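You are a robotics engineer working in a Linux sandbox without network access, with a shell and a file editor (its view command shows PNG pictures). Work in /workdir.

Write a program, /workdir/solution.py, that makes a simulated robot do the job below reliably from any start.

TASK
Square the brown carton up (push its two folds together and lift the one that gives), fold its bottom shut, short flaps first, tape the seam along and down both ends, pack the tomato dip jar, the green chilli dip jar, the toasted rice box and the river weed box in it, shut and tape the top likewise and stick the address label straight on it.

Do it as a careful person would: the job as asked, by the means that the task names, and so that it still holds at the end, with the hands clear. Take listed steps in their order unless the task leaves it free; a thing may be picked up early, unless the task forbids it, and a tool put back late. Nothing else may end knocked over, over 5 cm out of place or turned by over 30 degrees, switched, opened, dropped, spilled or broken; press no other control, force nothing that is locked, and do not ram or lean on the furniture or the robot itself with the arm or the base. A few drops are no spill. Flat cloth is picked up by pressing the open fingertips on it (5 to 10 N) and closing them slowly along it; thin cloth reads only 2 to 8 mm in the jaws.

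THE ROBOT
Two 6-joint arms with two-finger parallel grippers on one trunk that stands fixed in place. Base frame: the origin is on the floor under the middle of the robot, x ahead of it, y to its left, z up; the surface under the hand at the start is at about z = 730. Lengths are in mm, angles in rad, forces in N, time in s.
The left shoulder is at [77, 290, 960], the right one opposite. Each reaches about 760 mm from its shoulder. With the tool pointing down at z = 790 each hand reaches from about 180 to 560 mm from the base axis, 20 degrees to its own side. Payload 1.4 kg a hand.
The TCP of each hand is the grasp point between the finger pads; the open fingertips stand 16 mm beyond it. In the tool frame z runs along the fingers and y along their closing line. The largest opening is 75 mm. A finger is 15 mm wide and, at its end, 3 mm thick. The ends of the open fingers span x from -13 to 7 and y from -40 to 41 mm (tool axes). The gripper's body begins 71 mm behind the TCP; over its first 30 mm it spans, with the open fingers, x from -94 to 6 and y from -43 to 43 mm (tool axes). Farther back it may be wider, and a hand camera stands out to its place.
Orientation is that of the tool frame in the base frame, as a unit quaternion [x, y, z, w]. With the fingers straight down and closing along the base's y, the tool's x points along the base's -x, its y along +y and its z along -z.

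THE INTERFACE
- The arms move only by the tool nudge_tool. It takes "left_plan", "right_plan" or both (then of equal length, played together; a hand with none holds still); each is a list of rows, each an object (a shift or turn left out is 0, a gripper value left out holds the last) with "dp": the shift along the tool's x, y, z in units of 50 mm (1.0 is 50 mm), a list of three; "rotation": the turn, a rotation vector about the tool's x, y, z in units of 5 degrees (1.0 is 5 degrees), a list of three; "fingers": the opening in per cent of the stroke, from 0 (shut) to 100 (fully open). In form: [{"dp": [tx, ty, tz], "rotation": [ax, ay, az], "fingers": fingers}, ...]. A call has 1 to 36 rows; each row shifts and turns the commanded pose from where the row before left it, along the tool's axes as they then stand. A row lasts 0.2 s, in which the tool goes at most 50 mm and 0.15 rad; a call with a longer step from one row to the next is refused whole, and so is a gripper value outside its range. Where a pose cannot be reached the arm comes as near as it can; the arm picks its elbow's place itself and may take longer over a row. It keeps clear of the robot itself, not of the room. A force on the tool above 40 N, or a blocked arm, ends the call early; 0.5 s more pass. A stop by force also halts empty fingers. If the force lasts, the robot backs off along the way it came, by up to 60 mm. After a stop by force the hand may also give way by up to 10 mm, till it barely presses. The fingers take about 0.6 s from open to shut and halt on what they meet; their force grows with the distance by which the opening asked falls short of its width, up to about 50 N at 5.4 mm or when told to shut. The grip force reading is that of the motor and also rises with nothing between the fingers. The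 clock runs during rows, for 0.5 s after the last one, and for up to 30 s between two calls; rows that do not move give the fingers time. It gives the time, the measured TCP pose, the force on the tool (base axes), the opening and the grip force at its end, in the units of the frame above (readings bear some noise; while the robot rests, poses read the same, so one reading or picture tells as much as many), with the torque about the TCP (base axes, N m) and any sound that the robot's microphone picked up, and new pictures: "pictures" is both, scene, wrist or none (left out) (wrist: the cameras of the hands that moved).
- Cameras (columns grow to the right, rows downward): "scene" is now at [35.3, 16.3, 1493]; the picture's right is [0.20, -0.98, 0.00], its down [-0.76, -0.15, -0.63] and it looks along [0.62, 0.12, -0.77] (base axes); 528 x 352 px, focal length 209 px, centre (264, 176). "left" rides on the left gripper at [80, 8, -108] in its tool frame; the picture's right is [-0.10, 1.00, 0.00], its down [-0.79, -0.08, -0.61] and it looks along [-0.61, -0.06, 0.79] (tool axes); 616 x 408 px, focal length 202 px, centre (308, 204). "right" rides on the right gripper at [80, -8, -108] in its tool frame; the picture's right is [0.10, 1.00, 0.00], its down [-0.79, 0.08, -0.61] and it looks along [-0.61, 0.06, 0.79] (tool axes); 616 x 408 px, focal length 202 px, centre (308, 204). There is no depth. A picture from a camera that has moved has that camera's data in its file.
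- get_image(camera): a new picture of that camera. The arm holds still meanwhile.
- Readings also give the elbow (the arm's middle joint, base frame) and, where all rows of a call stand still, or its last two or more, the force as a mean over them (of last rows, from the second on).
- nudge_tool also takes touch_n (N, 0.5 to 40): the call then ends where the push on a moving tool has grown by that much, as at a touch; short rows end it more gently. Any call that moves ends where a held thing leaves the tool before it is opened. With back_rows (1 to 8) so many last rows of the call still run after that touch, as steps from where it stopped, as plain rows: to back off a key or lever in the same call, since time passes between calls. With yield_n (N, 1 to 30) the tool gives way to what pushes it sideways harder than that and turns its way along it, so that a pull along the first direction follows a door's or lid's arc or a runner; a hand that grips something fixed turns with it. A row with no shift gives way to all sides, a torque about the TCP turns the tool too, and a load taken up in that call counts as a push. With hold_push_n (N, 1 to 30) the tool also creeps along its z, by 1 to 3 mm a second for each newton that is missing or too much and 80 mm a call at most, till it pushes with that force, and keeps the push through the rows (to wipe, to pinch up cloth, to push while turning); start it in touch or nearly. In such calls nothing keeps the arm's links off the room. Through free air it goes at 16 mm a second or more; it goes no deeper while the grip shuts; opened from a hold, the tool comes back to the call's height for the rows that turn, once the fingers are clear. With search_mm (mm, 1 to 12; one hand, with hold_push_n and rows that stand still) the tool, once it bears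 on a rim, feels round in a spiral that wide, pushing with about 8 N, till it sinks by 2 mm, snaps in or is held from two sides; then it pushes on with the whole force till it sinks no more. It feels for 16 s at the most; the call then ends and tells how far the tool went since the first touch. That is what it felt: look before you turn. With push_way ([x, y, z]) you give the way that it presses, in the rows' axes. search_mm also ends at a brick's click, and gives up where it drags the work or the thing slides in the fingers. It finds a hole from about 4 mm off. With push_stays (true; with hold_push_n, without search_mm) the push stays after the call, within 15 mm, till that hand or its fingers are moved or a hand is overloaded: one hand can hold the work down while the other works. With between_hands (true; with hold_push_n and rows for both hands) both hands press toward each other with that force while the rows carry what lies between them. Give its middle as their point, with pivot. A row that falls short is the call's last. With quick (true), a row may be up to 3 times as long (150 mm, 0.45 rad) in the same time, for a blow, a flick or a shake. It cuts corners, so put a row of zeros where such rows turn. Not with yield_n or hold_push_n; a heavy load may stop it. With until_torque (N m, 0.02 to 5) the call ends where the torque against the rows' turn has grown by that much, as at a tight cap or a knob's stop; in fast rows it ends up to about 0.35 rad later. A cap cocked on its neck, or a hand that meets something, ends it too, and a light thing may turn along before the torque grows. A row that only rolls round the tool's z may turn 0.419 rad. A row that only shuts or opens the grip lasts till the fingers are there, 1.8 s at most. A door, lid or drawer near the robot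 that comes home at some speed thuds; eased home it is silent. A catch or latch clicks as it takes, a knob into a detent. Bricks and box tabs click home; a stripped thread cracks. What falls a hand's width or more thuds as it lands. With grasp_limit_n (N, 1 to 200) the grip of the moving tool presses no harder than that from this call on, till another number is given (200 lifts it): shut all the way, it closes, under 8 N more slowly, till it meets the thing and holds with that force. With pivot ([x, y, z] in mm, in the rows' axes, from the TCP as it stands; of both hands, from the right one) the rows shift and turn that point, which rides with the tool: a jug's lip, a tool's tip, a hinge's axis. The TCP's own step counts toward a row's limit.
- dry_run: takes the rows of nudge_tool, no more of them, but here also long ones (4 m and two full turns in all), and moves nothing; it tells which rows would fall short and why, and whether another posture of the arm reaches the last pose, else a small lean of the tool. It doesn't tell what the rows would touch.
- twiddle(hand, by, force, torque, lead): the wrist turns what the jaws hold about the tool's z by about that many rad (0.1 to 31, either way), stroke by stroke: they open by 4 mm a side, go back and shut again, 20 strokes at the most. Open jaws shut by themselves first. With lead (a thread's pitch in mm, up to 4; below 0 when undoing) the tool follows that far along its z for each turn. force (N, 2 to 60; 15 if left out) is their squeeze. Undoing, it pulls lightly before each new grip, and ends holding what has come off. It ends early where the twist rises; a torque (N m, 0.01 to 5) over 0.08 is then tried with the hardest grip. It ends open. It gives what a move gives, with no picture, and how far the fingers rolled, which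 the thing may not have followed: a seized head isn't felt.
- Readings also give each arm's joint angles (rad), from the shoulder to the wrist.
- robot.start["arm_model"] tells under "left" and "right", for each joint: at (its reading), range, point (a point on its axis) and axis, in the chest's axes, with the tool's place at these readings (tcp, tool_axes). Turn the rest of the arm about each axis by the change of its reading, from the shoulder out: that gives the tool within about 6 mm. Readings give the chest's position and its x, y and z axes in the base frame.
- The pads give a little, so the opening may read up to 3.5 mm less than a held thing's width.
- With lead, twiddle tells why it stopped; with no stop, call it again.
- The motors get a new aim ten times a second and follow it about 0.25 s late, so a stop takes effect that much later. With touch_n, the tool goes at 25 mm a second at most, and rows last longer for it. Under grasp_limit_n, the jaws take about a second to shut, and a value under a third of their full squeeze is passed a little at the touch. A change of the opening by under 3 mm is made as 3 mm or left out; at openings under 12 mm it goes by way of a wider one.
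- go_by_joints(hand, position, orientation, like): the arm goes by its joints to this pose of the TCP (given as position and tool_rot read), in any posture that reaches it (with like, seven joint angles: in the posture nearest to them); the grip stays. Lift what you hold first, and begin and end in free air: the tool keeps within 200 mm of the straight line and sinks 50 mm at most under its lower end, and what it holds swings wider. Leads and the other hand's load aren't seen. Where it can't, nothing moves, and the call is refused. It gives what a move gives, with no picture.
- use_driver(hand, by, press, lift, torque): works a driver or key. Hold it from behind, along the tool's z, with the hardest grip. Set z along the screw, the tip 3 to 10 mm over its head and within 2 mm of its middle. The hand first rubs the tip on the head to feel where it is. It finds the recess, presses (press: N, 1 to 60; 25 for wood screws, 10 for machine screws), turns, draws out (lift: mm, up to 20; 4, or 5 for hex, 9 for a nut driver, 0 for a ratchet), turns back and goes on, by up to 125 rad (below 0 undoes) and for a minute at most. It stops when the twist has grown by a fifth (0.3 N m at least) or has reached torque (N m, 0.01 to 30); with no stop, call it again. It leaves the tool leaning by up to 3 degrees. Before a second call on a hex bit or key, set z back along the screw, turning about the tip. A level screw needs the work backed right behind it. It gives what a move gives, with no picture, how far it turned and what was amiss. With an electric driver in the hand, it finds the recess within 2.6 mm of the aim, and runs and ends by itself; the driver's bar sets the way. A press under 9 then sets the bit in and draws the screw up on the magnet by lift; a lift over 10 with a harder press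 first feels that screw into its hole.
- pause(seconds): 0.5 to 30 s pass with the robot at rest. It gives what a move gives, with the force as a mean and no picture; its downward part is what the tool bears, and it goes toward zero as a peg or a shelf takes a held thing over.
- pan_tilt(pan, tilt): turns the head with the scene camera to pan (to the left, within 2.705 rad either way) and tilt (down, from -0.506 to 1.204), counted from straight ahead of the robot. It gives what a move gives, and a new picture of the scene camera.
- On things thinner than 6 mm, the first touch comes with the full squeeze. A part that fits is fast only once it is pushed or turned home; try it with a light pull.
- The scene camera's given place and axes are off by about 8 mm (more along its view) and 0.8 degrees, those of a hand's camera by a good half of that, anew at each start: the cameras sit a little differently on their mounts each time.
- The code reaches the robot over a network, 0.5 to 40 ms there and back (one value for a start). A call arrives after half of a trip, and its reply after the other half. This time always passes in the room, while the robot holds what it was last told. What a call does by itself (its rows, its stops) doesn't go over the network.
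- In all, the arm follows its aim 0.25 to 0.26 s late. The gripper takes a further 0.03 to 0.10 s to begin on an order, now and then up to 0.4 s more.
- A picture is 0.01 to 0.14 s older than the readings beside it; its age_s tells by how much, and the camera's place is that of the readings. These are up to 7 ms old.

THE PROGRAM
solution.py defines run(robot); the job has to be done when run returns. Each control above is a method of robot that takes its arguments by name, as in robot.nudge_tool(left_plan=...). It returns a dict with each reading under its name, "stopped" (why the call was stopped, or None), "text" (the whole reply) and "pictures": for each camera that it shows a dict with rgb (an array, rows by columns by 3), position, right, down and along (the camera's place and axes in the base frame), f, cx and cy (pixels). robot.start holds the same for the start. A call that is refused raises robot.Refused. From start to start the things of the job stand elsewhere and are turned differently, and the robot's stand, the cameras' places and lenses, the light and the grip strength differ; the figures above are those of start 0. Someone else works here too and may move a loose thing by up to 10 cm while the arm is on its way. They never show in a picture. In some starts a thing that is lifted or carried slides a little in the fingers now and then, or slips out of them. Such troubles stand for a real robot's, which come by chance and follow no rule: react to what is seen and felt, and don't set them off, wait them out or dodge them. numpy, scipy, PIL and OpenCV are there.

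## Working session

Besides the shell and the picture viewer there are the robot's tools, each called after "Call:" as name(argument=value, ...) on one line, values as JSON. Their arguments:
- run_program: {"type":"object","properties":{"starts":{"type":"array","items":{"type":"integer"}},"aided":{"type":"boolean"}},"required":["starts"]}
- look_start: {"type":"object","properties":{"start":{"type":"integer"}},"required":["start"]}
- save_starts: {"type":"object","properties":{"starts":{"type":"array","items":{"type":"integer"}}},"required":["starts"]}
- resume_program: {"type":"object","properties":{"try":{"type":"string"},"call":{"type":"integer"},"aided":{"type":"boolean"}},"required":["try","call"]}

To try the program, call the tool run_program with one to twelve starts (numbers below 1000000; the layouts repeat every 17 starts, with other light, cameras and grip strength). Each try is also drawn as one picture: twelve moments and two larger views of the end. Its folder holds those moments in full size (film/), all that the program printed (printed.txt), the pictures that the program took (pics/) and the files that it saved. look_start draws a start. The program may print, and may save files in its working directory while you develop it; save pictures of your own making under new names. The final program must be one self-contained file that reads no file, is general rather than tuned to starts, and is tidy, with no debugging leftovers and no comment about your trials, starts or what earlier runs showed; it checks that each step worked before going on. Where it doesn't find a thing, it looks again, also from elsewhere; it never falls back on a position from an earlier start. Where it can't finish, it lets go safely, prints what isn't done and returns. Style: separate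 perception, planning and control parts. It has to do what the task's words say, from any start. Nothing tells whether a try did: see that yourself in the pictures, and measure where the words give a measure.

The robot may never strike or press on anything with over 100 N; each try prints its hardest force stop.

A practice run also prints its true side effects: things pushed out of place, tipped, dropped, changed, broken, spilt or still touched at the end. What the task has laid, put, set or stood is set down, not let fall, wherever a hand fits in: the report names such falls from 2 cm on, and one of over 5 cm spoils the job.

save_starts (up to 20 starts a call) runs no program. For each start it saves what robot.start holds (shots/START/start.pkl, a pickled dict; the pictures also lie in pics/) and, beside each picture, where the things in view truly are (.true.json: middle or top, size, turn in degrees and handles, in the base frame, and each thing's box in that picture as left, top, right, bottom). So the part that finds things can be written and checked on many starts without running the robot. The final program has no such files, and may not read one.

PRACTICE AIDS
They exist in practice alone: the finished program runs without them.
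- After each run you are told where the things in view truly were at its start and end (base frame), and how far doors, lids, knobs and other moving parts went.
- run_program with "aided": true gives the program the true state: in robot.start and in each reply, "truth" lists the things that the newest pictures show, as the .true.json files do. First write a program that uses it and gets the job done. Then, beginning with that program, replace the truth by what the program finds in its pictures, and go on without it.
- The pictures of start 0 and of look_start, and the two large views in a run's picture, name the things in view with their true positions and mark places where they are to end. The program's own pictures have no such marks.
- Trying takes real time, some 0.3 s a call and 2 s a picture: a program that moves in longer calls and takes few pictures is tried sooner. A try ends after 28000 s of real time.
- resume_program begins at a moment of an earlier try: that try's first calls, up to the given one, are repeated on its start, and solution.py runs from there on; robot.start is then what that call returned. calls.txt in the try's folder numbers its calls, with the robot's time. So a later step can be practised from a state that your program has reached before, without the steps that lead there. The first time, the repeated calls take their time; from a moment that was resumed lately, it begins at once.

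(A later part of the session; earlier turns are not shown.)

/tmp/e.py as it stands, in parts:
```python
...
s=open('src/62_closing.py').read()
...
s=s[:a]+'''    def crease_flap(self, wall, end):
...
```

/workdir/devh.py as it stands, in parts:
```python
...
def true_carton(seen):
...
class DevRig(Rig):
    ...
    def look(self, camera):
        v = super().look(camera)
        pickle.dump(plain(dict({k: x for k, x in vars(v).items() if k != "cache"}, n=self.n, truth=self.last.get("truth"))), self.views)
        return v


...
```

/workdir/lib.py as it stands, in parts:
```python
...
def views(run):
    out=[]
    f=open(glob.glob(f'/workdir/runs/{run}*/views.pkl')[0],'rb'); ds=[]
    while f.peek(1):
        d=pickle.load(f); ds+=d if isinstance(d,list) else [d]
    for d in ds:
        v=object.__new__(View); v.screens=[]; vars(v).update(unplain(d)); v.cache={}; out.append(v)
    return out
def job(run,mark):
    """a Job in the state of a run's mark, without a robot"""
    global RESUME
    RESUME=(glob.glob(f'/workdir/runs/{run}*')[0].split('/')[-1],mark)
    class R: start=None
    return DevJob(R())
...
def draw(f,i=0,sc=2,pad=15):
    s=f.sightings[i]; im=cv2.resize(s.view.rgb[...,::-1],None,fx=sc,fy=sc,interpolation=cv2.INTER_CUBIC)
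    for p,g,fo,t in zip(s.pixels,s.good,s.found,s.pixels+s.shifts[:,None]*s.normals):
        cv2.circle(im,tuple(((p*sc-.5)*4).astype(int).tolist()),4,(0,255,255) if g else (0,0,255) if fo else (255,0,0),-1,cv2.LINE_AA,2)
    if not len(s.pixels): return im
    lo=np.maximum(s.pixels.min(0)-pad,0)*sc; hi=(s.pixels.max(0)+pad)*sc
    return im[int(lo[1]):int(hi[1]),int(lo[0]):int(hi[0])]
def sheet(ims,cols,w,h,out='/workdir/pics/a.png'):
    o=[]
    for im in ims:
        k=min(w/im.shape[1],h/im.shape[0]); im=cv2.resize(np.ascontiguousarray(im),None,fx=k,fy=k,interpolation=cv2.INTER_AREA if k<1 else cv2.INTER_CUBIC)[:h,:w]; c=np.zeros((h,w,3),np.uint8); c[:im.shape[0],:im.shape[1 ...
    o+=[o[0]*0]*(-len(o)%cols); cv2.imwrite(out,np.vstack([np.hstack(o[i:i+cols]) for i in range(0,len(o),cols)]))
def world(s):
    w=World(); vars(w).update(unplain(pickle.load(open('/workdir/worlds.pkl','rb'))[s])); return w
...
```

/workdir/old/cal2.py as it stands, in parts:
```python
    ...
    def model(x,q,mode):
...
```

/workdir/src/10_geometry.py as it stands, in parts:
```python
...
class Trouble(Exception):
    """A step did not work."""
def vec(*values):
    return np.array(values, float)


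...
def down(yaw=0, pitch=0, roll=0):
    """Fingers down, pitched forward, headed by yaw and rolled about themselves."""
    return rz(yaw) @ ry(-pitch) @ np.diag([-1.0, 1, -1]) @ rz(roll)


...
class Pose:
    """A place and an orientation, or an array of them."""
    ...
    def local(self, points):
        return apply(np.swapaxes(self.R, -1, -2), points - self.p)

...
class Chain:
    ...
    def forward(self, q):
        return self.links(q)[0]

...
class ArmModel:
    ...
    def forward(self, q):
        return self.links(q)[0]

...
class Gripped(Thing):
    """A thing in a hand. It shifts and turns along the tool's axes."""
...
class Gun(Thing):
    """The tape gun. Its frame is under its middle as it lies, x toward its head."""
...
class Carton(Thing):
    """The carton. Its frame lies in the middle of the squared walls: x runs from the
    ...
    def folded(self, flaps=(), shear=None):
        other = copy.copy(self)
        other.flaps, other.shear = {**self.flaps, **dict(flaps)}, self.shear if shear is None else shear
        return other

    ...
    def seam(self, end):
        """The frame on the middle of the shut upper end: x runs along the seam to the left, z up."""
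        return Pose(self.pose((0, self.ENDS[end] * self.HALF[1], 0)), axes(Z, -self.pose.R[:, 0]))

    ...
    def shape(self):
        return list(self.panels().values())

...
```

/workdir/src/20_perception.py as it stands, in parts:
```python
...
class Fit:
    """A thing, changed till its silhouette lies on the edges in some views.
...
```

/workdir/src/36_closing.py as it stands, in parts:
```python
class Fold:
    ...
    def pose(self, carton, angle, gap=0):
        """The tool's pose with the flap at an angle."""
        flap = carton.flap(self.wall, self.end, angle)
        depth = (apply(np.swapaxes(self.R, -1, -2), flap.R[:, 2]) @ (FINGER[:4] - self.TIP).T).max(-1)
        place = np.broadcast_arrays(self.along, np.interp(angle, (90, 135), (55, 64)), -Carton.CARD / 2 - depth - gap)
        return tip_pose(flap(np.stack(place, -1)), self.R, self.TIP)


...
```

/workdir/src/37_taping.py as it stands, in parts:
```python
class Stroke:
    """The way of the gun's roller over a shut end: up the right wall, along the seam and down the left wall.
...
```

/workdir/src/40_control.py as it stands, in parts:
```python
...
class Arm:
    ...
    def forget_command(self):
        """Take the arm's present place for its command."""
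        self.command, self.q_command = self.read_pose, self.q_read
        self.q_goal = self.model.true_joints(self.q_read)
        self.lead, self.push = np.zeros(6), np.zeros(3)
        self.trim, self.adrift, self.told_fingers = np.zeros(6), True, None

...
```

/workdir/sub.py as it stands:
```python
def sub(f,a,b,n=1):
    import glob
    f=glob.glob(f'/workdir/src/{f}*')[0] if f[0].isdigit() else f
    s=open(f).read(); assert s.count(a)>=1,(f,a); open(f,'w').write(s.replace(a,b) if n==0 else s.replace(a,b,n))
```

View /workdir/pics/a.png

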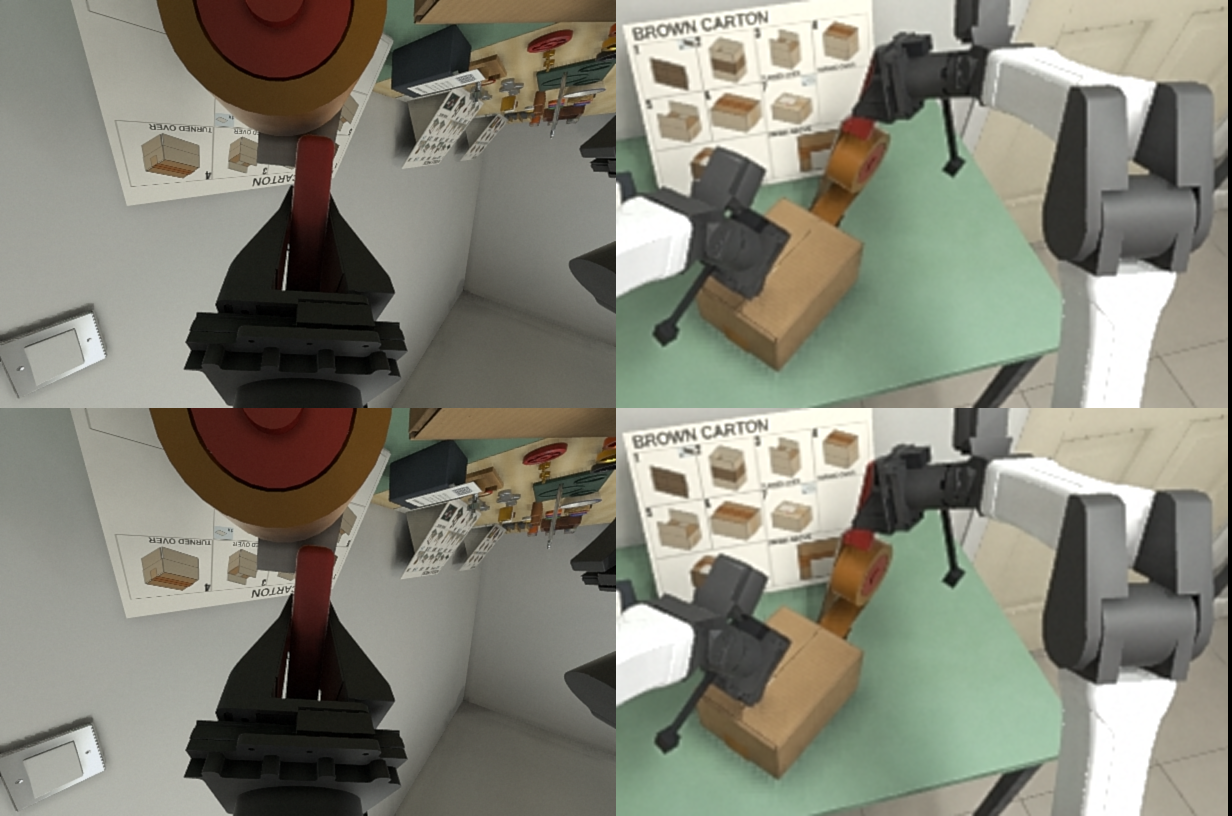

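```bash
cd /workdir && f(){ awk -F'[][]' -v a=$2 -v b=$3 '$2>=a && $2<=b' runs/119_start$1/log.txt | sed -E 's/Y\[[^]]*\] //g; s/ +/ /g; s/^(\[[0-9]+\]) L .* R /\1 R /' | cut -c1-${4:-200}; }; f 29 1066 1077 120;  f 29 1100 1113 120; echo; grep "find.*carton" runs/119_start29/log.txt | awk -F'[][]' '$2>=1133 && $2<=1180' | sed -E 's/Y\[[^]]*\] //g; s/ +/ /g' | cut -c1-200; f 29 1178 1194 120; python - <<'E'
import pickle
from lib import *
V=views('119_start29')
for v in V:
    if v.n in (1053,1178):
        T={t['name']:t for t in v.truth}; g=T['tape gun']; c=true_carton(T); s=c.seam('top')
        print(v.n, {k:g[k] for k in g if k not in('box','name')}, s.local(np.array(g['centre'],float)).round(0))
E
```

```text
[1066] R [ 627. -265. 977.] lag[-5. 2. 5.] p[-3. 4. 0.] F[ 4. -4. -6.] w21.8 J0.15@4
[1067] R [ 625. -265. 1005.] lag[-3. 2. 0.] p[-3. 4. 0.] F[-0. -4. -6.] w21.8 J0.16@4
[1068] R [ 624. -264. 1008.] lag[-2. 1. -3.] p[-3. 3. 0.] F[ 1. -3. -4.] w21.8 J0.13@4
[1069] R [ 623. -263. 1009.] lag[-1. 0. -4.] p[-2. 3. 0.] F[ 3. -2. -4.] w21.8
[1070] R [ 622. -262. 1009.] lag[-1. -1. -5.] p[-1. 2. 0.] F[-2. -2. -6.] w21.8
[1071] R [ 622. -262. 1009.] lag[ 0. -1. -4.] p[-1. 1. 0.] F[-0. -1. -5.] w21.8
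[1072] R [ 622. -263. 1009.] lag[-0. -0. -4.] w21.8
[1073] R [ 624. -263. 1045.] lag[-1. -2. -3.] w21.8
[1074] R [ 606. -240. 1045.] lag[-2. -0. -4.] w21.8
[1075] R [ 605. -240. 1034.] lag[-1. -1. -4.] w21.8
[1076] R [ 605. -241. 1033.] lag[-1. 0. -2.] p[-0. 0. -2.] F[-0. -1. -2.] w21.8
[1077] R [ 606. -242. 1034.] lag[-2. 1. -3.] p[-0. 0. -5.] F[ 0. -0. -0.] w21.8
[1100] L [490. -62. 844.] lag[ 1. 0. -13.] p[-0. -0. -2.] F[1. 0. 2.] w0.0
[1101] R [331. 106. 932.] lag[-1. -3. -8.] w21.8
[1102] R [333. 105. 931.] lag[-2. -2. -7.] p[ 1. -0. -0.] F[-0. -1. -3.] w21.8
[1103] R [333. 104. 930.] lag[-2. -1. -6.] p[ 2. -1. -0.] F[-1. 2. -4.] w21.8
[1104] R [334. 104. 931.] lag[-3. -1. -7.] p[ 3. -1. -0.] F[-2. 2. -5.] w21.8
[1105] R [334. 105. 931.] lag[-3. -2. -7.] p[ 4. -2. -0.] F[-1. 2. -4.] w21.8
[1106] R [335. 105. 931.] lag[-4. -3. -7.] p[ 4. -2. -1.] F[-2. 2. -4.] w21.8
[1107] R [336. 106. 930.] lag[-5. -3. -6.] p[ 5. -3. -1.] F[-2. 2. -3.] w21.8
[1108] R [340. 101. 918.] lag[-5. -5. -7.] p[ 5. -3. -1.] F[-2. 5. -4.] w21.8
[1109] R [345. 94. 902.] lag[-4. -4. -4.] p[ 5. -3. -2.] F[-1. 3. -5.] w21.8
[1110] R [356. 80. 918.] lag[-4. -3. -5.] p[ 5. -2. -2.] F[-1. 4. -4.] w21.8
[1111] R [367. 67. 932.] lag[-5. -3. -4.] p[ 4. -2. -2.] F[-2. 2. -4.] w21.8
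[1112] R [387. 43. 959.] lag[ -5. -5. -10.] p[ 4. -2. -2.] F[-2. 1. -5.] w21.8
[1113] R [388. 43. 961.] lag[ -6. -4. -12.] p[ 3. -1. -1.] F[ 0. 3. -4.] w21.8

[1157] find ['left'] carton [ 496. -131. 778.] yaw -52 sh 90 Fb=90 Ft=52 Rb=90 Rt=75 Bb=90 Bt=49 Lb=90 Lt=77 | moved [-0. 2. -0.] | TRUE carton [ 498. -133. 780.] yaw -52 sh 90 Ft=52 Rb=90 Rt=87 Bt=52
[1178] plan check_grip 0.1s True
[1179] R [ 634. -282. 964.] lag[ 1. -1. -8.] w21.8
[1180] R [ 619. -266. 955.] lag[0. 2. 1.] w21.8
[1181] R [ 620. -265. 957.] lag[-0. 1. -1.] p[-0. 0. 0.] F[ 5. -2. -4.] w21.8
[1182] R [ 621. -265. 957.] lag[-1. 2. -2.] p[-1. 1. 0.] F[ 2. -2. -4.] w21.8
[1183] R [ 620. -265. 958.] lag[-1. 2. -2.] p[-1. 1. 0.] F[-2. -1. -5.] w21.8
[1184] R [ 620. -265. 959.] lag[-0. 1. -3.] p[-1. 2. 0.] F[ 4. -3. -4.] w21.8
[1185] R [ 621. -266. 958.] lag[-1. 2. -2.] p[-2. 2. 0.] F[ 2. -4. -4.] w21.8
[1186] R [ 621. -266. 958.] lag[-1. 2. -2.] p[-2. 3. 0.] F[-1. -2. -4.] w21.8
[1187] >> heard: rip
[1187] R [ 622. -266. 958.] lag[-2. 2. -2.] p[-2. 3. 0.] F[-2. -2. -5.] w21.8 J0.12@4
[1188] R [ 622. -266. 959.] lag[-2. 3. -3.] p[-3. 3. 0.] F[ 1. -4. -5.] w21.8 J0.13@4
[1189] R [ 622. -267. 959.] lag[-3. 3. -3.] p[-3. 4. 0.] F[ 2. -3. -4.] w21.8 J0.15@4
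[1190] R [ 623. -266. 959.] lag[-3. 3. -3.] p[-3. 4. 0.] F[ 0. -4. -5.] w21.8 J0.16@4
[1191] >> heard: rip, snap, rip
[1191] R [ 623. -267. 978.] lag[-3. 3. 2.] p[-3. 4. 0.] F[ 3. -5. -4.] w21.8 J0.16@4
[1192] >> heard: rip
[1192] R [ 623. -267. 1002.] lag[-3. 3. 1.] p[-3. 4. 0.] F[ 1. -4. -5.] w21.8 J0.16@4
[1193] R [ 622. -266. 1005.] lag[-2. 2. -2.] p[-3. 3. 0.] F[ 1. -3. -6.] w21.8 J0.14@4
[1194] R [ 621. -265. 1005.] lag[-2. 1. -2.] p[-2. 3. 0.] F[-0. -2. -4.] w21.8 J0.11@4Traceback (most recent call last):
  File "<stdin>", line 6, in <module>
KeyError: 'tape gun'
```

```bash
cd /workdir && cat > /tmp/s.py <<'E'
from lib import *
for s,ns in ((29,(1053,1178,426)),(21,(975,1100)),(20,(1036,)),(31,(940,))):
  V=views(f'119_start{s}')
  for v in V:
    if v.name=='scene' and any(abs(v.n-n)<=6 for n in ns):
        T={t['name']:t for t in v.truth}; c=true_carton(T); end='top' if v.n>700 else 'bottom'
        print(s,v.n, {k.split()[2][0]+k.split()[3][0]:t['now'] for k,t in T.items() if 'now' in t and 'brown' in k})
V=views('119_start29')
ims=[]
for v in V:
    if v.n in(1053,1178): ims.append(v.rgb[130:225,215:330,::-1])
sheet(ims,2,690,570)
E
python - < /tmp/s.py
```

```text
29 1053 {'lt': 90.0, 'lw': 89.8, 'ft': 90.3, 'bt': 90.3, 'bw': 90.2, 'rt': 90.0, 'rb': 89.7, 'rw': 89.8}
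29 1178 {'lt': 90.0, 'lw': 89.8, 'ft': 90.1, 'bt': 90.3, 'bw': 90.2, 'rt': 90.0, 'rb': 89.7, 'rw': 89.8}
21 975 {'lt': 89.7, 'lw': 88.4, 'ft': 89.4, 'bt': 89.5, 'bw': 91.6, 'rt': 89.7, 'rb': 89.7, 'rw': 88.4}
21 1100 {'lt': 89.9, 'lw': 88.4, 'ft': 90.2, 'bt': 90.2, 'bw': 91.6}
20 1036 {'lt': 90.0, 'lw': 89.1, 'ft': 90.3, 'bt': 90.3, 'bw': 90.9, 'rt': 90.0, 'rb': 89.7, 'rw': 89.1}
31 939 {'lt': 90.0, 'ft': 90.3, 'lw': 88.6, 'bt': 90.3, 'bw': 91.4, 'rt': 90.0, 'rb': 89.7, 'rw': 88.6}
```

View /workdir/pics/a.png

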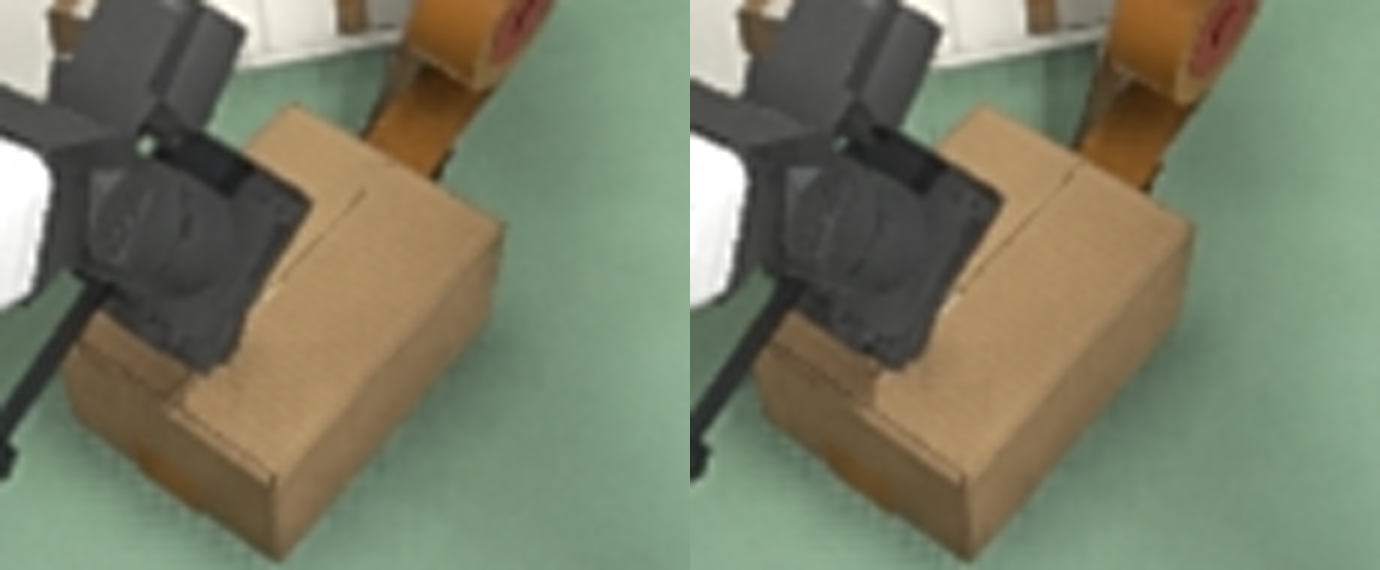

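```bash
cd /workdir && cat > /tmp/s.py <<'E'
from lib import *
ims=[]
for s,ns in ((29,(1053,1178)),(21,(975,)),(31,(939,))):
  V=views(f'119_start{s}'); j=job(f'119_start{s}','fold2'); hold=Pose(vec(-62,-16,27),down(180,-26))
  for a,b in zip(V,V[1:]):
    if b.n in ns:
        arm=j.right; tool=arm.model.forward(a.q+arm.model.calibration[:6])
        g=Gripped(Gun(),hold,tool); f=Fit([a,b],g,Gun.SLIP,14)
        T={t['name']:t for t in b.truth}; c=true_carton(T); seam=c.seam('top')
        print(s,b.n,'q',round(f.quality,2),[x.good.sum() for x in f.sightings],[len(x.good) for x in f.sightings],'chg',f.change[:3],np.degrees(f.change[3:]),'roller',seam.local(g.pose(Gun.ROLLER)),seam.local(f.thing.pose(Gun.ROLLER)),'axis',100*seam.R.T@f.thing.pose.R[:,2])
        print([ (k,t['centre']) for k,t in T.items() if 'tape' in k], [(t['name'],t['centre'],t.get('yaw'),t.get('tilt')) for t in a.truth or [] if 'tape' in t['name']])
        if s==29: ims+= [draw(f,0,1,40),draw(f,1,6,10)]
sheet(ims,4,350,400)
print(Gun.SLIP)
E
python - < /tmp/s.py
```

```text
29 1053 q 0.6 [np.int64(70), np.int64(10)] [87, 43] chg [0.2 0.  2.2] [ 0.1 -4.4 -0.3] roller [-144.7   -2.9  -58.8] [-145.4  -20.2  -59.7] axis [-0.3 99.6 -8.5]
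[('red tape gun', [639.0, -297.0, 906.0])] [('red tape gun', [639.0, -297.0, 906.0], 91.0, 96)]
29 1178 q 0.66 [np.int64(77), np.int64(13)] [88, 46] chg [-0.8 -0.   0.9] [ 0.2 -2.  -0.2] roller [-142.7    0.4  -62.9] [-143.4   -7.8  -62.8] axis [-0.6 99.9 -3.6]
[('red tape gun', [633.0, -298.0, 902.0])] [('red tape gun', [633.0, -298.0, 902.0], 119.0, 91)]
21 975 q 0.67 [np.int64(73), np.int64(17)] [88, 44] chg [ 0.8 -0.1 -2.4] [ 0.2 -1.5 -0.5] roller [-143.6    1.4  -62.4] [-145.6   -1.4  -62.6] axis [  0.  100.   -2.6]
[('red tape gun', [638.0, -295.0, 902.0])] [('red tape gun', [638.0, -295.0, 902.0], 120.0, 92)]
31 939 q 0.76 [np.int64(90), np.int64(19)] [97, 43] chg [ 0.5 -0.2 -2.3] [-0.  -2.3 -0.2] roller [-147.7   -1.8  -57. ] [-148.7   -7.5  -56.6] axis [ 0.2 99.9 -3.7]
[('red tape gun', [650.0, -299.0, 908.0])] [('red tape gun', [650.0, -299.0, 908.0], 123.0, 92)]
[6.  0.5 6.  0.  0.1 0. ]
```

View /workdir/pics/a.png

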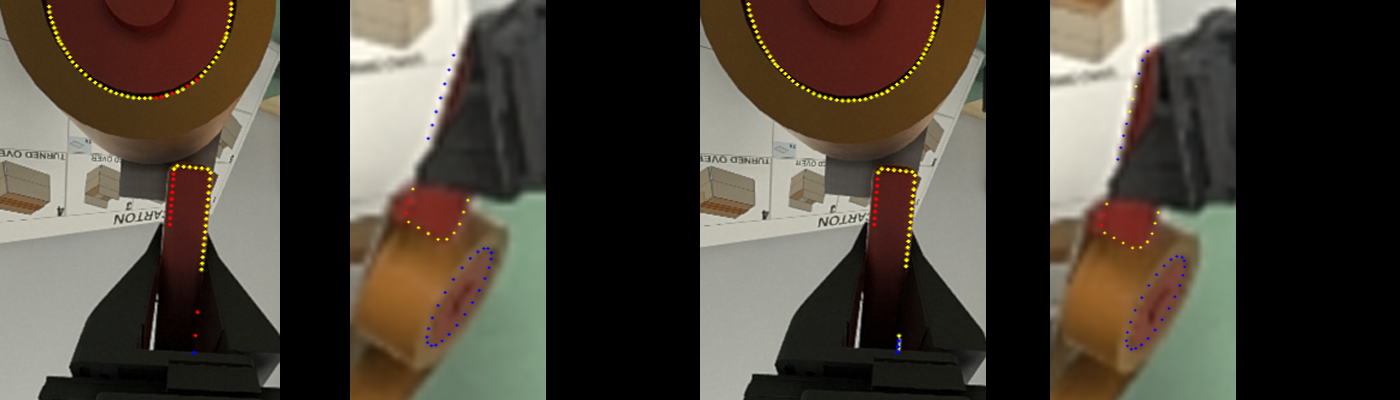

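```bash
cd /workdir && cat > /tmp/e.py <<'E'
from sub import sub
sub('45','''        views = [self.rig.look(arm.name), self.rig.look("scene")]
        expected = Gripped(thing, hold.pose, arm.pose)
        fit = self.fit(views, expected, thing.SLIP, 14)
''','''        views = [self.rig.look(arm.name), self.rig.look("scene")]
        expected = Gripped(thing, hold.pose, arm.pose)
        fit = self.fit(views, expected, thing.SLIP, 14) or self.fit(views[:1], expected, thing.SLIP, 14)
''')
sub('40','''        stopped = reply["stopped"] or ("out of reach" if "out of reach" in reply["text"] else None)
        for arm, end in ends.items():
            arm.command, arm.q_command, arm.q_goal, arm.lead, arm.fingers = end
            arm.told_fingers = arm.fingers
            if stopped:
                arm.forget_command()
        if stopped:
            raise Trouble(f"a move ended early: {stopped}")
''','''        shortfalls = [float(mm) + 200 * float(rad) for mm, rad in re.findall(r"short by ([\\d.]+) mm and ([\\d.]+) rad", reply["text"])]
        for arm, end in ends.items():
            arm.command, arm.q_command, arm.q_goal, arm.lead, arm.fingers = end
            arm.told_fingers, arm.adrift = arm.fingers, arm.adrift or bool(shortfalls)
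            if reply["stopped"]:
                arm.forget_command()
        if reply["stopped"]:
            raise Trouble(f"a move ended early: {reply['stopped']}")
        if max(shortfalls, default=0) > 45:
            raise Trouble("a place was out of reach")
''')
sub('37','''    FORCE, WEIGHT = 5.5, 7.5
''','''    FIRST, FORCE, WEIGHT = 5.5, 7.0, 7.5
''')
sub('37','''self.end, self.hold, force, weight = end, hold, self.FORCE, self.WEIGHT''','''self.end, self.hold, first, force, weight = end, hold, self.FIRST, self.FORCE, self.WEIGHT''')
sub('37','''(-120.5, -60, -8, 0, force), (-120.5, -36, -8, 0, force),
                      (-120.5, -13, -8, 0, force)''','''(-120.5, -60, -8, 0, first), (-120.5, -36, -8, 0, first),
                      (-120.5, -13, -8, 0, first)''')
sub('37','(0, Stroke.FORCE), (least','(0, Stroke.FIRST), (least')
E
python /tmp/e.py; head -22 src/10_geometry.py; grep -h "out of reach" runs/1[01]*/log.txt | sed -E 's/^\[[0-9]+\] +//' | cut -c1-200 | sort | uniq -c | sort -rn | head -8; f(){ awk -F'[][]' -v a=$2 -v b=$3 '$2>=a && $2<=b' runs/119_start$1/log.txt | sed -E 's/Y\[[^]]*\] //g; s/ +/ /g' | cut -c1-${4:-200}; }; f 21 694 770 260 | grep -E "find|plan|!!"; cat src/38_packing.py src/64_packing.py
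```

```text
import copy

import cv2
import numpy as np
from scipy.ndimage import find_objects, map_coordinates
from scipy.spatial.transform import Rotation

# ======================================================================
# Geometry: poses, the arm's kinematics and the shapes of the things
# ======================================================================

TABLE = 730.0
PLATE_FRONT, PLATE_TOP = 175.0, 896.0
X, Y, Z = np.eye(3)


class Trouble(Exception):
    """A step did not work."""


def vec(*values):
    return np.array(values, float)
      1 >> right hand out of reach, approached as far as the arm can: row 8 (row 8: the arm would meet the other arm; short by 5.0 mm and 0.017 rad)
      1 >> right hand out of reach, approached as far as the arm can: row 4 (row 4: the arm is stretched; short by 22.0 mm and 0.052 rad)
      1 >> right hand out of reach, approached as far as the arm can: row 4 (row 4: the arm is stretched; short by 11.0 mm and 0.035 rad)
      1 >> right hand out of reach, approached as far as the arm can: row 21 (row 21: the arm is stretched; short by 20.0 mm and 0.035 rad)
      1 >> right hand out of reach, approached as far as the arm can: row 1 (row 1: the arm would meet the other arm; short by 23.0 mm and 0.052 rad)
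      1 >> left hand out of reach, approached as far as the arm can: row 1 (row 1: the arm can't take that pose from this posture; short by 0.0 mm and 0.052 rad)
      1 !! up1 Trouble('a move ended early: out of reach') set_up:2787 upend:2806 stand:2839 release:2559 grip:2270 move:2170 play:3362 play:2234
      1 !! tape1 Trouble('a move ended early: out of reach') tape:3101 lead_gun:3139 roll:3159 bear:2467 bear:2297 move:2202 play:3421 play:2266
[694] find ['right'] tomato [470. -44. 737.] yaw -10 | moved [-0. -4. -0.] | TRUE [([471.0, -42.0, 770.0], -37.0, 0)]
[694] plan packing 0.1s Hold(right <[ 0. 0. 65.] x[ 33. -92. 21.] z[ 7. -20. -98.]> 75) <[-77. -28. 2.] x[ 17. -98. -7.] z[ 0. -7. 100.]>
[697] find ['right'] green [ 402. -324. 730.] yaw 4 | moved [1. 0. 0.] | TRUE [([406.0, -322.0, 763.0], -118.0, 0)]
[711] plan check_grip 0.0s True
[713] find ['right'] carton [ 486. -126. 780.] yaw -49 sh 90 Fb=90 Rb=90 Bb=90 Lb=90 Lt=6 | moved [0. 2. 1.] | TRUE carton [ 488. -126. 780.] yaw -49 sh 90 Bb=90 Lb=90
[730] find ['right'] None | moved None | TRUE [([413.0, -92.0, 770.0], 110.0, 0)]
[730] !! rice Trouble('no way was found to pack the toasted rice box') pack:3175 fetch:2708 wrapped:3489 packing:1995 packing_grips:1989 choose:1308 best_of:1303
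[738] plan packing 0.0s Hold(right <[-0. -6. 39.] x[ 0. 100. 5.] z[ 0. 5. -100.]> 75) <[ 0. 44. 5.] x[-0. 98. 21.] z[ 0. -21. 98.]>
[740] find ['right'] toaste [ 374. -243. 730.] yaw 29 | moved [-1. 3. 0.] | TRUE [([378.0, -244.0, 750.0], 30.0, 0)]
[753] plan check_grip 0.1s True
[755] find ['right'] carton [ 483. -128. 780.] yaw -48 sh 90 Fb=90 Rb=90 Bb=90 Lb=90 | moved [ 1. -0. -1.] | TRUE carton [ 486. -129. 780.] yaw -48 sh 90 Fb=90 Lb=90
[770] find ['right'] toaste [ 514. -106. 737.] yaw 41 | moved [-2. -7. 0.] | TRUE [([516.0, -103.0, 757.0], 42.0, 0)]
[770] plan packing 0.0s None
[770] plan staging 0.7s Hold(left <[ 0. 0. 31.] x[ 0. 87. -50.] z[ -0. -50. -87.]> 75) <[400. 66. 730.] x[34. 94. 0.] z[ -0. 0. 100.]>


class PackingPlanner(TapingPlanner):
    """Plans how the right hand puts the goods into the carton. They keep to the left, out of the right flap's sweep.

    The hand is nearly as long as the carton: its body has to pass the right flap's edge, and later its camera the left one's.
    So a slot is a place on the floor, and the places over which the good is lowered at first and at last."""
    SLOTS = {"tomato dip jar": ((-77, 46), (-67, 40), (-67, 40)), "green chilli dip jar": ((-77, -28), (-67, -24), (-67, -24)),
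             "toasted rice box": ((0, 44), (-16, 39), (2, 40)), "river weed box": ((0, -17), (-16, -17), (2, -17))}
    DESCENT = ((195, 20), (140, 12), (100, 4), (75, 0), (65, 0), (35, 0), (8, 0))

    def way_in(self, good, goal):
        """A good's poses from over the carton down to its goal, which is in the frame of the carton's floor.

        High up, the hand cannot point straight down, so the good leans toward the robot at first."""
        floor, (slot, first, last) = self.world["carton"].floor(), vec(*self.SLOTS[good.name])
        return [floor * Pose(goal.p + (*((first if height > 70 else last) - slot), height), rx(lean) @ goal.R)
                for height, lean in self.DESCENT] + [floor * goal]

    def packing_grips(self, good):
        """The grip that fits best into the carton, in each of a good's like turns, and the good's goal with each.

        The hand tilts to lift its camera over the left flap, and leans away from the long wall. The other flaps give a little."""
        carton, (x, y), (half_width, _, half_height) = self.world["carton"], self.SLOTS[good.name][0], good.shape[0].half
        jar = isinstance(good, Jar)
        tilt, lean, yaw = grid((3, 6, 9, 12, 15), range(-8, 13, 4), range(-30, 31, 10) if jar else (0,))
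        grips = Pose(np.tile((0, 0 if jar else 6, 2 * half_height - 1), (len(tilt), 1)), down(90, -tilt))
        goals = Pose(np.column_stack([0 * lean + x, 0 * lean + y, half_width * np.abs(sin(lean))]), rx(np.sign(y) * lean) @ rz(yaw - 90))
        giving = carton.folded({(wall, "top"): -9 for wall in ("front", "right", "back")})
        space = self.space(self.right, 45, skip=[carton.name, good.name], other=None)
        space.solids += [panel.placed(carton.pose) for (_, end), panel in giving.panels().items() if end != "bottom"]
        space.solids += [solid.placed(carton.floor()) for packed in self.world.packed for solid in packed.solids()]
        way = [pose * grips for pose in self.way_in(good, goals)]
        wrist = Space(self.right.model, 45, [], carton.solids(), free_balls=len(hand_balls(0)))
        demands = [Demand(space, way[:-1], 16, 0.15), Demand(space, way[-1:], 3, 0.15), Demand(wrist, way[-1:], 20, 0.15)]
        row = choose(f"pack the {good.name}", demands, np.abs(lean) / 100 + tilt / 200)
        turns = Pose(R=rz(np.arange(0, 360, 20 if jar else 180)))
        return turns * grips[row], goals[row] * turns.inverse()

    def packing(self, good):
        """The hold and the goal for a good, or None if it cannot be taken in that way where it is."""
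        grips, goals = self.packing_grips(good)
        options = [(score, Hold(self.right, grips[row], opening, 70), goals[row]) for opening, penalty in self.openings(good)
                   for row, score in ranked([self.pick_demand(good, self.right, good.pose * grips, opening)], penalty)
                   if score > 0.15]
        return best_of(options, "take a good") if options else None

    def staging(self, good):
        """A hold on a good, and a pose on the table from which the right hand can pack it. None if there is none."""
        grips, _ = self.packing_grips(good)
        spots, costs = self.free_spots(good, (), ())
        near = norm((spots.p - self.right.model.chain.base)[:, :2]) < 510
        poses = spots[near][:, None] * grips
        demand = self.pick_demand(good, self.right, Pose(poses.p.reshape(-1, 3), poses.R.reshape(-1, 3, 3)), self.openings(good)[1][0])
        merit = demand.merits().reshape(-1, len(grips.p)).max(1)
        return self.carry(good, spots[near], np.where(merit > 0.5, costs[near] - 1.5 * merit, np.inf))

    # ---------------------------------------------------------------- packing

    def pack(self, name):
        """Put a good into the carton, by way of a place nearer to the right hand if it cannot take it where it is."""
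        self.keep_in_place("top")
        for _ in range(6):
            good = self.world[name]
            if self.carton.contains(good):
                return self.world.pack(good)
            fetched = self.fetch(good, self.plan.packing)
            if fetched:
                self.put_in(*fetched)
            elif not (self.carry(good, self.plan.staging) or self.get_at(good, self.plan.work_room(self.place))):
                break
        raise Trouble(f"the {name} is not in the carton")

    def put_in(self, arm, goal):
        """Lower the good that a hand holds to its goal on the carton's floor, and look at it there."""
        good, hold = arm.holds
        self.go(arm, self.plan.way_in(good, goal)[0] * hold.pose)
        self.rig.settle(arm)
        self.eyes.check_grip(arm)
        floor = self.locate(self.carton, arm, spread=Carton.LOOSE).floor()
        way = [pose * hold.pose for pose in self.plan.way_in(good, goal)]
        self.move(arm, way[0])
        for pose in way[1:-1]:
            if arm.lag[2] < -14:
                raise Trouble(f"something is in the way of the {good.name}")
            self.rig.settle(arm, within=2, tries=1)
            self.move(arm, pose, speed=70)
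        self.move(arm, way[-1].moved(4 * Z), speed=30)
        arm.unload()
        self.move(arm, Go())
        if arm.lost_hold:
            raise Trouble(f"the {good.name} slipped out of the fingers")
        self.rig.grip(arm, good.GIRTH + 10)
        arm.holds = arm.held = None
        self.move(arm, [way[-1].moved(30 * Z), *way[2::-1]], speed=110)
        self.eyes.find(self.world.put(good.at(floor * Pose(goal.p * (1, 1, 0), rz(heading(goal.R[:, 0]))))), arm)
```

```bash
cd /workdir && cat > /tmp/e.py <<'E'
from sub import sub
sub('10','import copy\n','import copy\nimport re\n')
sub('38','''        carton, (x, y), (half_width, _, half_height) = self.world["carton"], self.SLOTS[good.name][0], good.shape[0].half
        jar = isinstance(good, Jar)
''','''        carton = self.world["carton"].folded({(wall, "top"): 0 for wall in Carton.HINGE})
        (x, y), (half_width, _, half_height), jar = self.SLOTS[good.name][0], good.shape[0].half, isinstance(good, Jar)
''')
E
python /tmp/e.py; f(){ awk -F'[][]' -v a=$2 -v b=$3 '$2>=a && $2<=b' runs/119_start$1/log.txt | sed -E 's/ +/ /g' | cut -c1-${4:-200}; }; f 32 178 236 250 | grep -vE "^\[[0-9]+\] [LR] .*w(0.0|2[0-9].[0-9]|7[0-9].[0-9])$"; sed -n '/def set_up/,/def bring_to_place/p' src/60_job.py
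```

```text
[180] find ['left'] carton [434. 1. 810.] yaw -102 Y[ 98. -21. -1.] sh 88 Ft=3 Rb=4 Rt=5 Bb=-4 | moved [ 2. -2. -2.] | TRUE carton [434. -0. 809.] yaw -102 Y[ 98. -21. -0.] sh 90 
[180] == square
[180] plan upend 0.3s back Hold(left <[ 0. 53. 0.] x[-87. -50. 0.] z[ 50. -87. 0.]> 70) -55.0 <[445. -70. 854.] x[ 64. -77. 0.] z[77. 64. 0.]>
[183] find ['left'] carton [433. 4. 811.] yaw -102 Y[ 98. -21. -0.] sh 88 Ft=3 Rt=5 | moved [-0. 2. 1.] | TRUE carton [434. -1. 809.] yaw -102 Y[ 98. -21. -0.] sh 90 
[189] L [359. 8. 923.] lag[ 3. -1. 5.] w49.7
[192] !! up1 Trouble('the grip missed the flap') set_up:2846 upend:2862 grip_card:2608
[193] L [343. 39. 966.] lag[-0. 0. -0.] w70.2 R [ 134. -566. 981.] lag[-1. 0. 1.] w48.1
[194] R [ 134. -566. 981.] lag[-0. 0. 1.] w48.1
[197] R [ 134. -566. 981.] lag[-0. -0. 2.] w48.1
[200] plan upend 0.4s back Hold(left <[ 0. 53. 0.] x[-87. -50. 0.] z[ 50. -87. 0.]> 70) -55.0 <[405. -70. 854.] x[ 64. -77. 0.] z[77. 64. 0.]>
[203] find ['left'] carton [455. -1. 811.] yaw -103 Y[ 98. -22. 0.] sh 88 Ft=3 Rb=3 Rt=5 Lt=4 | moved [-1. -2. 1.] | TRUE carton [457. -4. 809.] yaw -102 Y[ 98. -22. -0.] sh 89 
[209] L [381. 5. 920.] lag[ 3. -2. 7.] w30.7
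[211] L [382. 4. 923.] lag[ 2. -1. 5.] w69.9
[212] L [364. 35. 966.] lag[-1. 1. 1.] w69.9
[212] !! up1 Trouble('the grip missed the flap') set_up:2846 upend:2862 grip_card:2608
[213] L [364. 35. 965.] lag[-0. 0. 0.] w69.9 R [ 134. -566. 979.] lag[-0. -0. 2.] w48.1
[214] R [ 134. -566. 979.] lag[-0. -0. 2.] w48.1
[215] L [364. 35. 965.] lag[0. 0. 0.] w69.9
[216] R [ 133. -564. 980.] lag[-1. -1. 5.] w48.1
[217] L [237. 432. 982.] lag[-2. -0. 3.] w69.9
[218] R [ 133. -564. 980.] lag[-1. -1. 5.] w48.1
[219] L [237. 432. 983.] lag[-2. -0. 2.] w69.9
[221] plan upend 0.5s back Hold(left <[-30. 53. 0.] x[-34. -94. 0.] z[ 94. -34. 0.]> 70) -55.0 <[ 485. -130. 854.] x[ 64. -77. 0.] z[77. 64. 0.]>
[222] L [395. 76. 897.] lag[-3. -1. -2.] w69.9
[224] find ['left'] carton [491. -10. 811.] yaw -103 Y[ 98. -22. 1.] sh 87 Fb=5 Ft=3 Rb=7 Rt=9 Bt=-3 Lt=4 | moved [ 6. -3. 0.] | TRUE carton [492. -11. 809.] yaw -103 Y[ 98. -22. -0.] sh 87 
[225] L [397. 74. 896.] lag[ 1. -2. 2.] w69.9
[226] L [399. 71. 900.] lag[-1. 1. -2.] w69.9
[227] L [399. 71. 899.] lag[-1. 1. -1.] w69.9
[228] L [400. 72. 899.] lag[-2. -0. -1.] w69.9
[229] L [398. 20. 885.] lag[-1. -1. -1.] w69.9
[231] L [421. 14. 937.] lag[-2. 1. -3.] w5.2
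[232] L [ 522. -99. 1024.] lag[-14. 1. -53.] w2.9
[233] L [ 562. -75. 1015.] lag[-23. -0. -66.] w2.9
[234] L [547. -83. 987.] lag[ -8. 8. -38.] w2.3 J0.15@3
[235] STOP stopped in row 1 (left hand): the arm was blocked; the commanded pose is now the measured one
[235] L [549. -81. 983.] lag[0. 0. 0.] w2.6
[235] !! up1 Trouble('a move ended early: stopped in row 1 (left hand): the arm was blocked; the commanded pose is now the measured one') set_up:2846 upend:2865 stand:2897 settle:2288 move:2202 play:3421 play:2266
    def set_up(self, end):
        """Stand the carton at the work place with an end up."""
        for _ in range(5):
            upward = self.carton.pose.R[2, 1] * Carton.ENDS[end]
            if upward > 0.7:
                self.clear_work_place()
                return self.bring_to_place(end)
            if upward < -0.7:
                self.tip_over()
            else:
                self.upend(end)
        raise Trouble(f"the carton does not stand with its {end} up")

    def upend(self, end):
        """Take the lying carton by its upper long flap and stand it with that end up."""
        def entry(carton, wall, hold, bend):
            return Pose((carton.flap(wall, end) * hold.pose).p, (carton.flap(wall, end, bend) * hold.pose).R)

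        def plan(carton):
            wall, hold, bend, _ = chosen = self.plan.upend(end, self.place)
            return chosen, lambda carton: {hold.arm: Go(entry(carton, wall, hold, bend).backed(hold.way_in), hold.opening)}

        carton, (wall, hold, bend, goal) = self.approach("carton", plan, spread=Carton.LOOSE)
        arm = hold.arm
        self.move(arm, entry(carton, wall, hold, bend), speed=80)
        self.move(arm, Go((carton.flap(wall, end, bend) * hold.pose).moved(8 * Z), 30), speed=60)
        self.grip_card(hold)
        self.move(arm, [carton.at(Planner.upending(carton, end, goal, part)).flap(wall, end, bend * max(0, 1 - 3 * part))
                        * hold.pose for part in np.linspace(0.1, 0.9, 9)], speed=120)
        self.stand(carton.at(goal).folded({(wall, end): 0}), wall, end, hold)

    def tip_over(self):
        """Lay the upturned carton on its far wall."""
        self.lead_pinched(Planner.PINCH_AT, self.plan.tipping, hanging=(2, 3, 4))

    def lead_pinched(self, at, way, hanging=()):
        """Lead the carton between a fingertip of each hand through the poses that a way gives for it."""
        def legs(frame, gap=0, force=0, lift=0):
            ways = {arm: -np.sign(touch.point[0]) * frame.R[:, 0] for arm, touch in touches.items()}
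            return {arm: Go(touch.pose(frame, -gap * ways[arm]), 0, force * ways[arm] + lift * Z, touch.tip)
                    for arm, touch in touches.items()}

        def plan(carton):
            touches.update(self.plan.pinch(at, way(carton)))
            return None, lambda carton: legs(carton.pose, 30)

        touches, force = {}, Planner.PINCH
        carton, _ = self.approach("carton", plan, spread=Carton.LOOSE)
        frames = way(carton)
        self.move_all(legs(carton.pose), speed=50)
        self.bear(legs(carton.pose, 0, force))
        for i in range(1, len(frames.p)):
            self.move_all(legs(frames[i], 0, force, Carton.WEIGHT / 2 * (i in hanging)), speed=40, rest=3 * (i in hanging))
        self.bear(legs(frames[-1]))
        self.move_all(legs(frames[-1], 35), speed=80)
        self.locate(self.world.put(carton.at(frames[-1].moved(3 * Z * bool(hanging)))), spread=Carton.LOOSE)

    def stand(self, carton, wall, end, hold):
        """Lower the carton, held by a flap, to where it is to stand, and let it go."""
        self.world.put(carton)
        self.move(hold.arm, carton.flap(wall, end) * hold.pose, speed=50)
        self.rig.settle(hold.arm, within=2.5, tries=2)
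        self.release(Hold(hold.arm, hold.pose, 30, 60))
        self.locate(carton, hold.arm, spread=Carton.LOOSE)

    def bring_to_place(self, end, slack=1.0):
```

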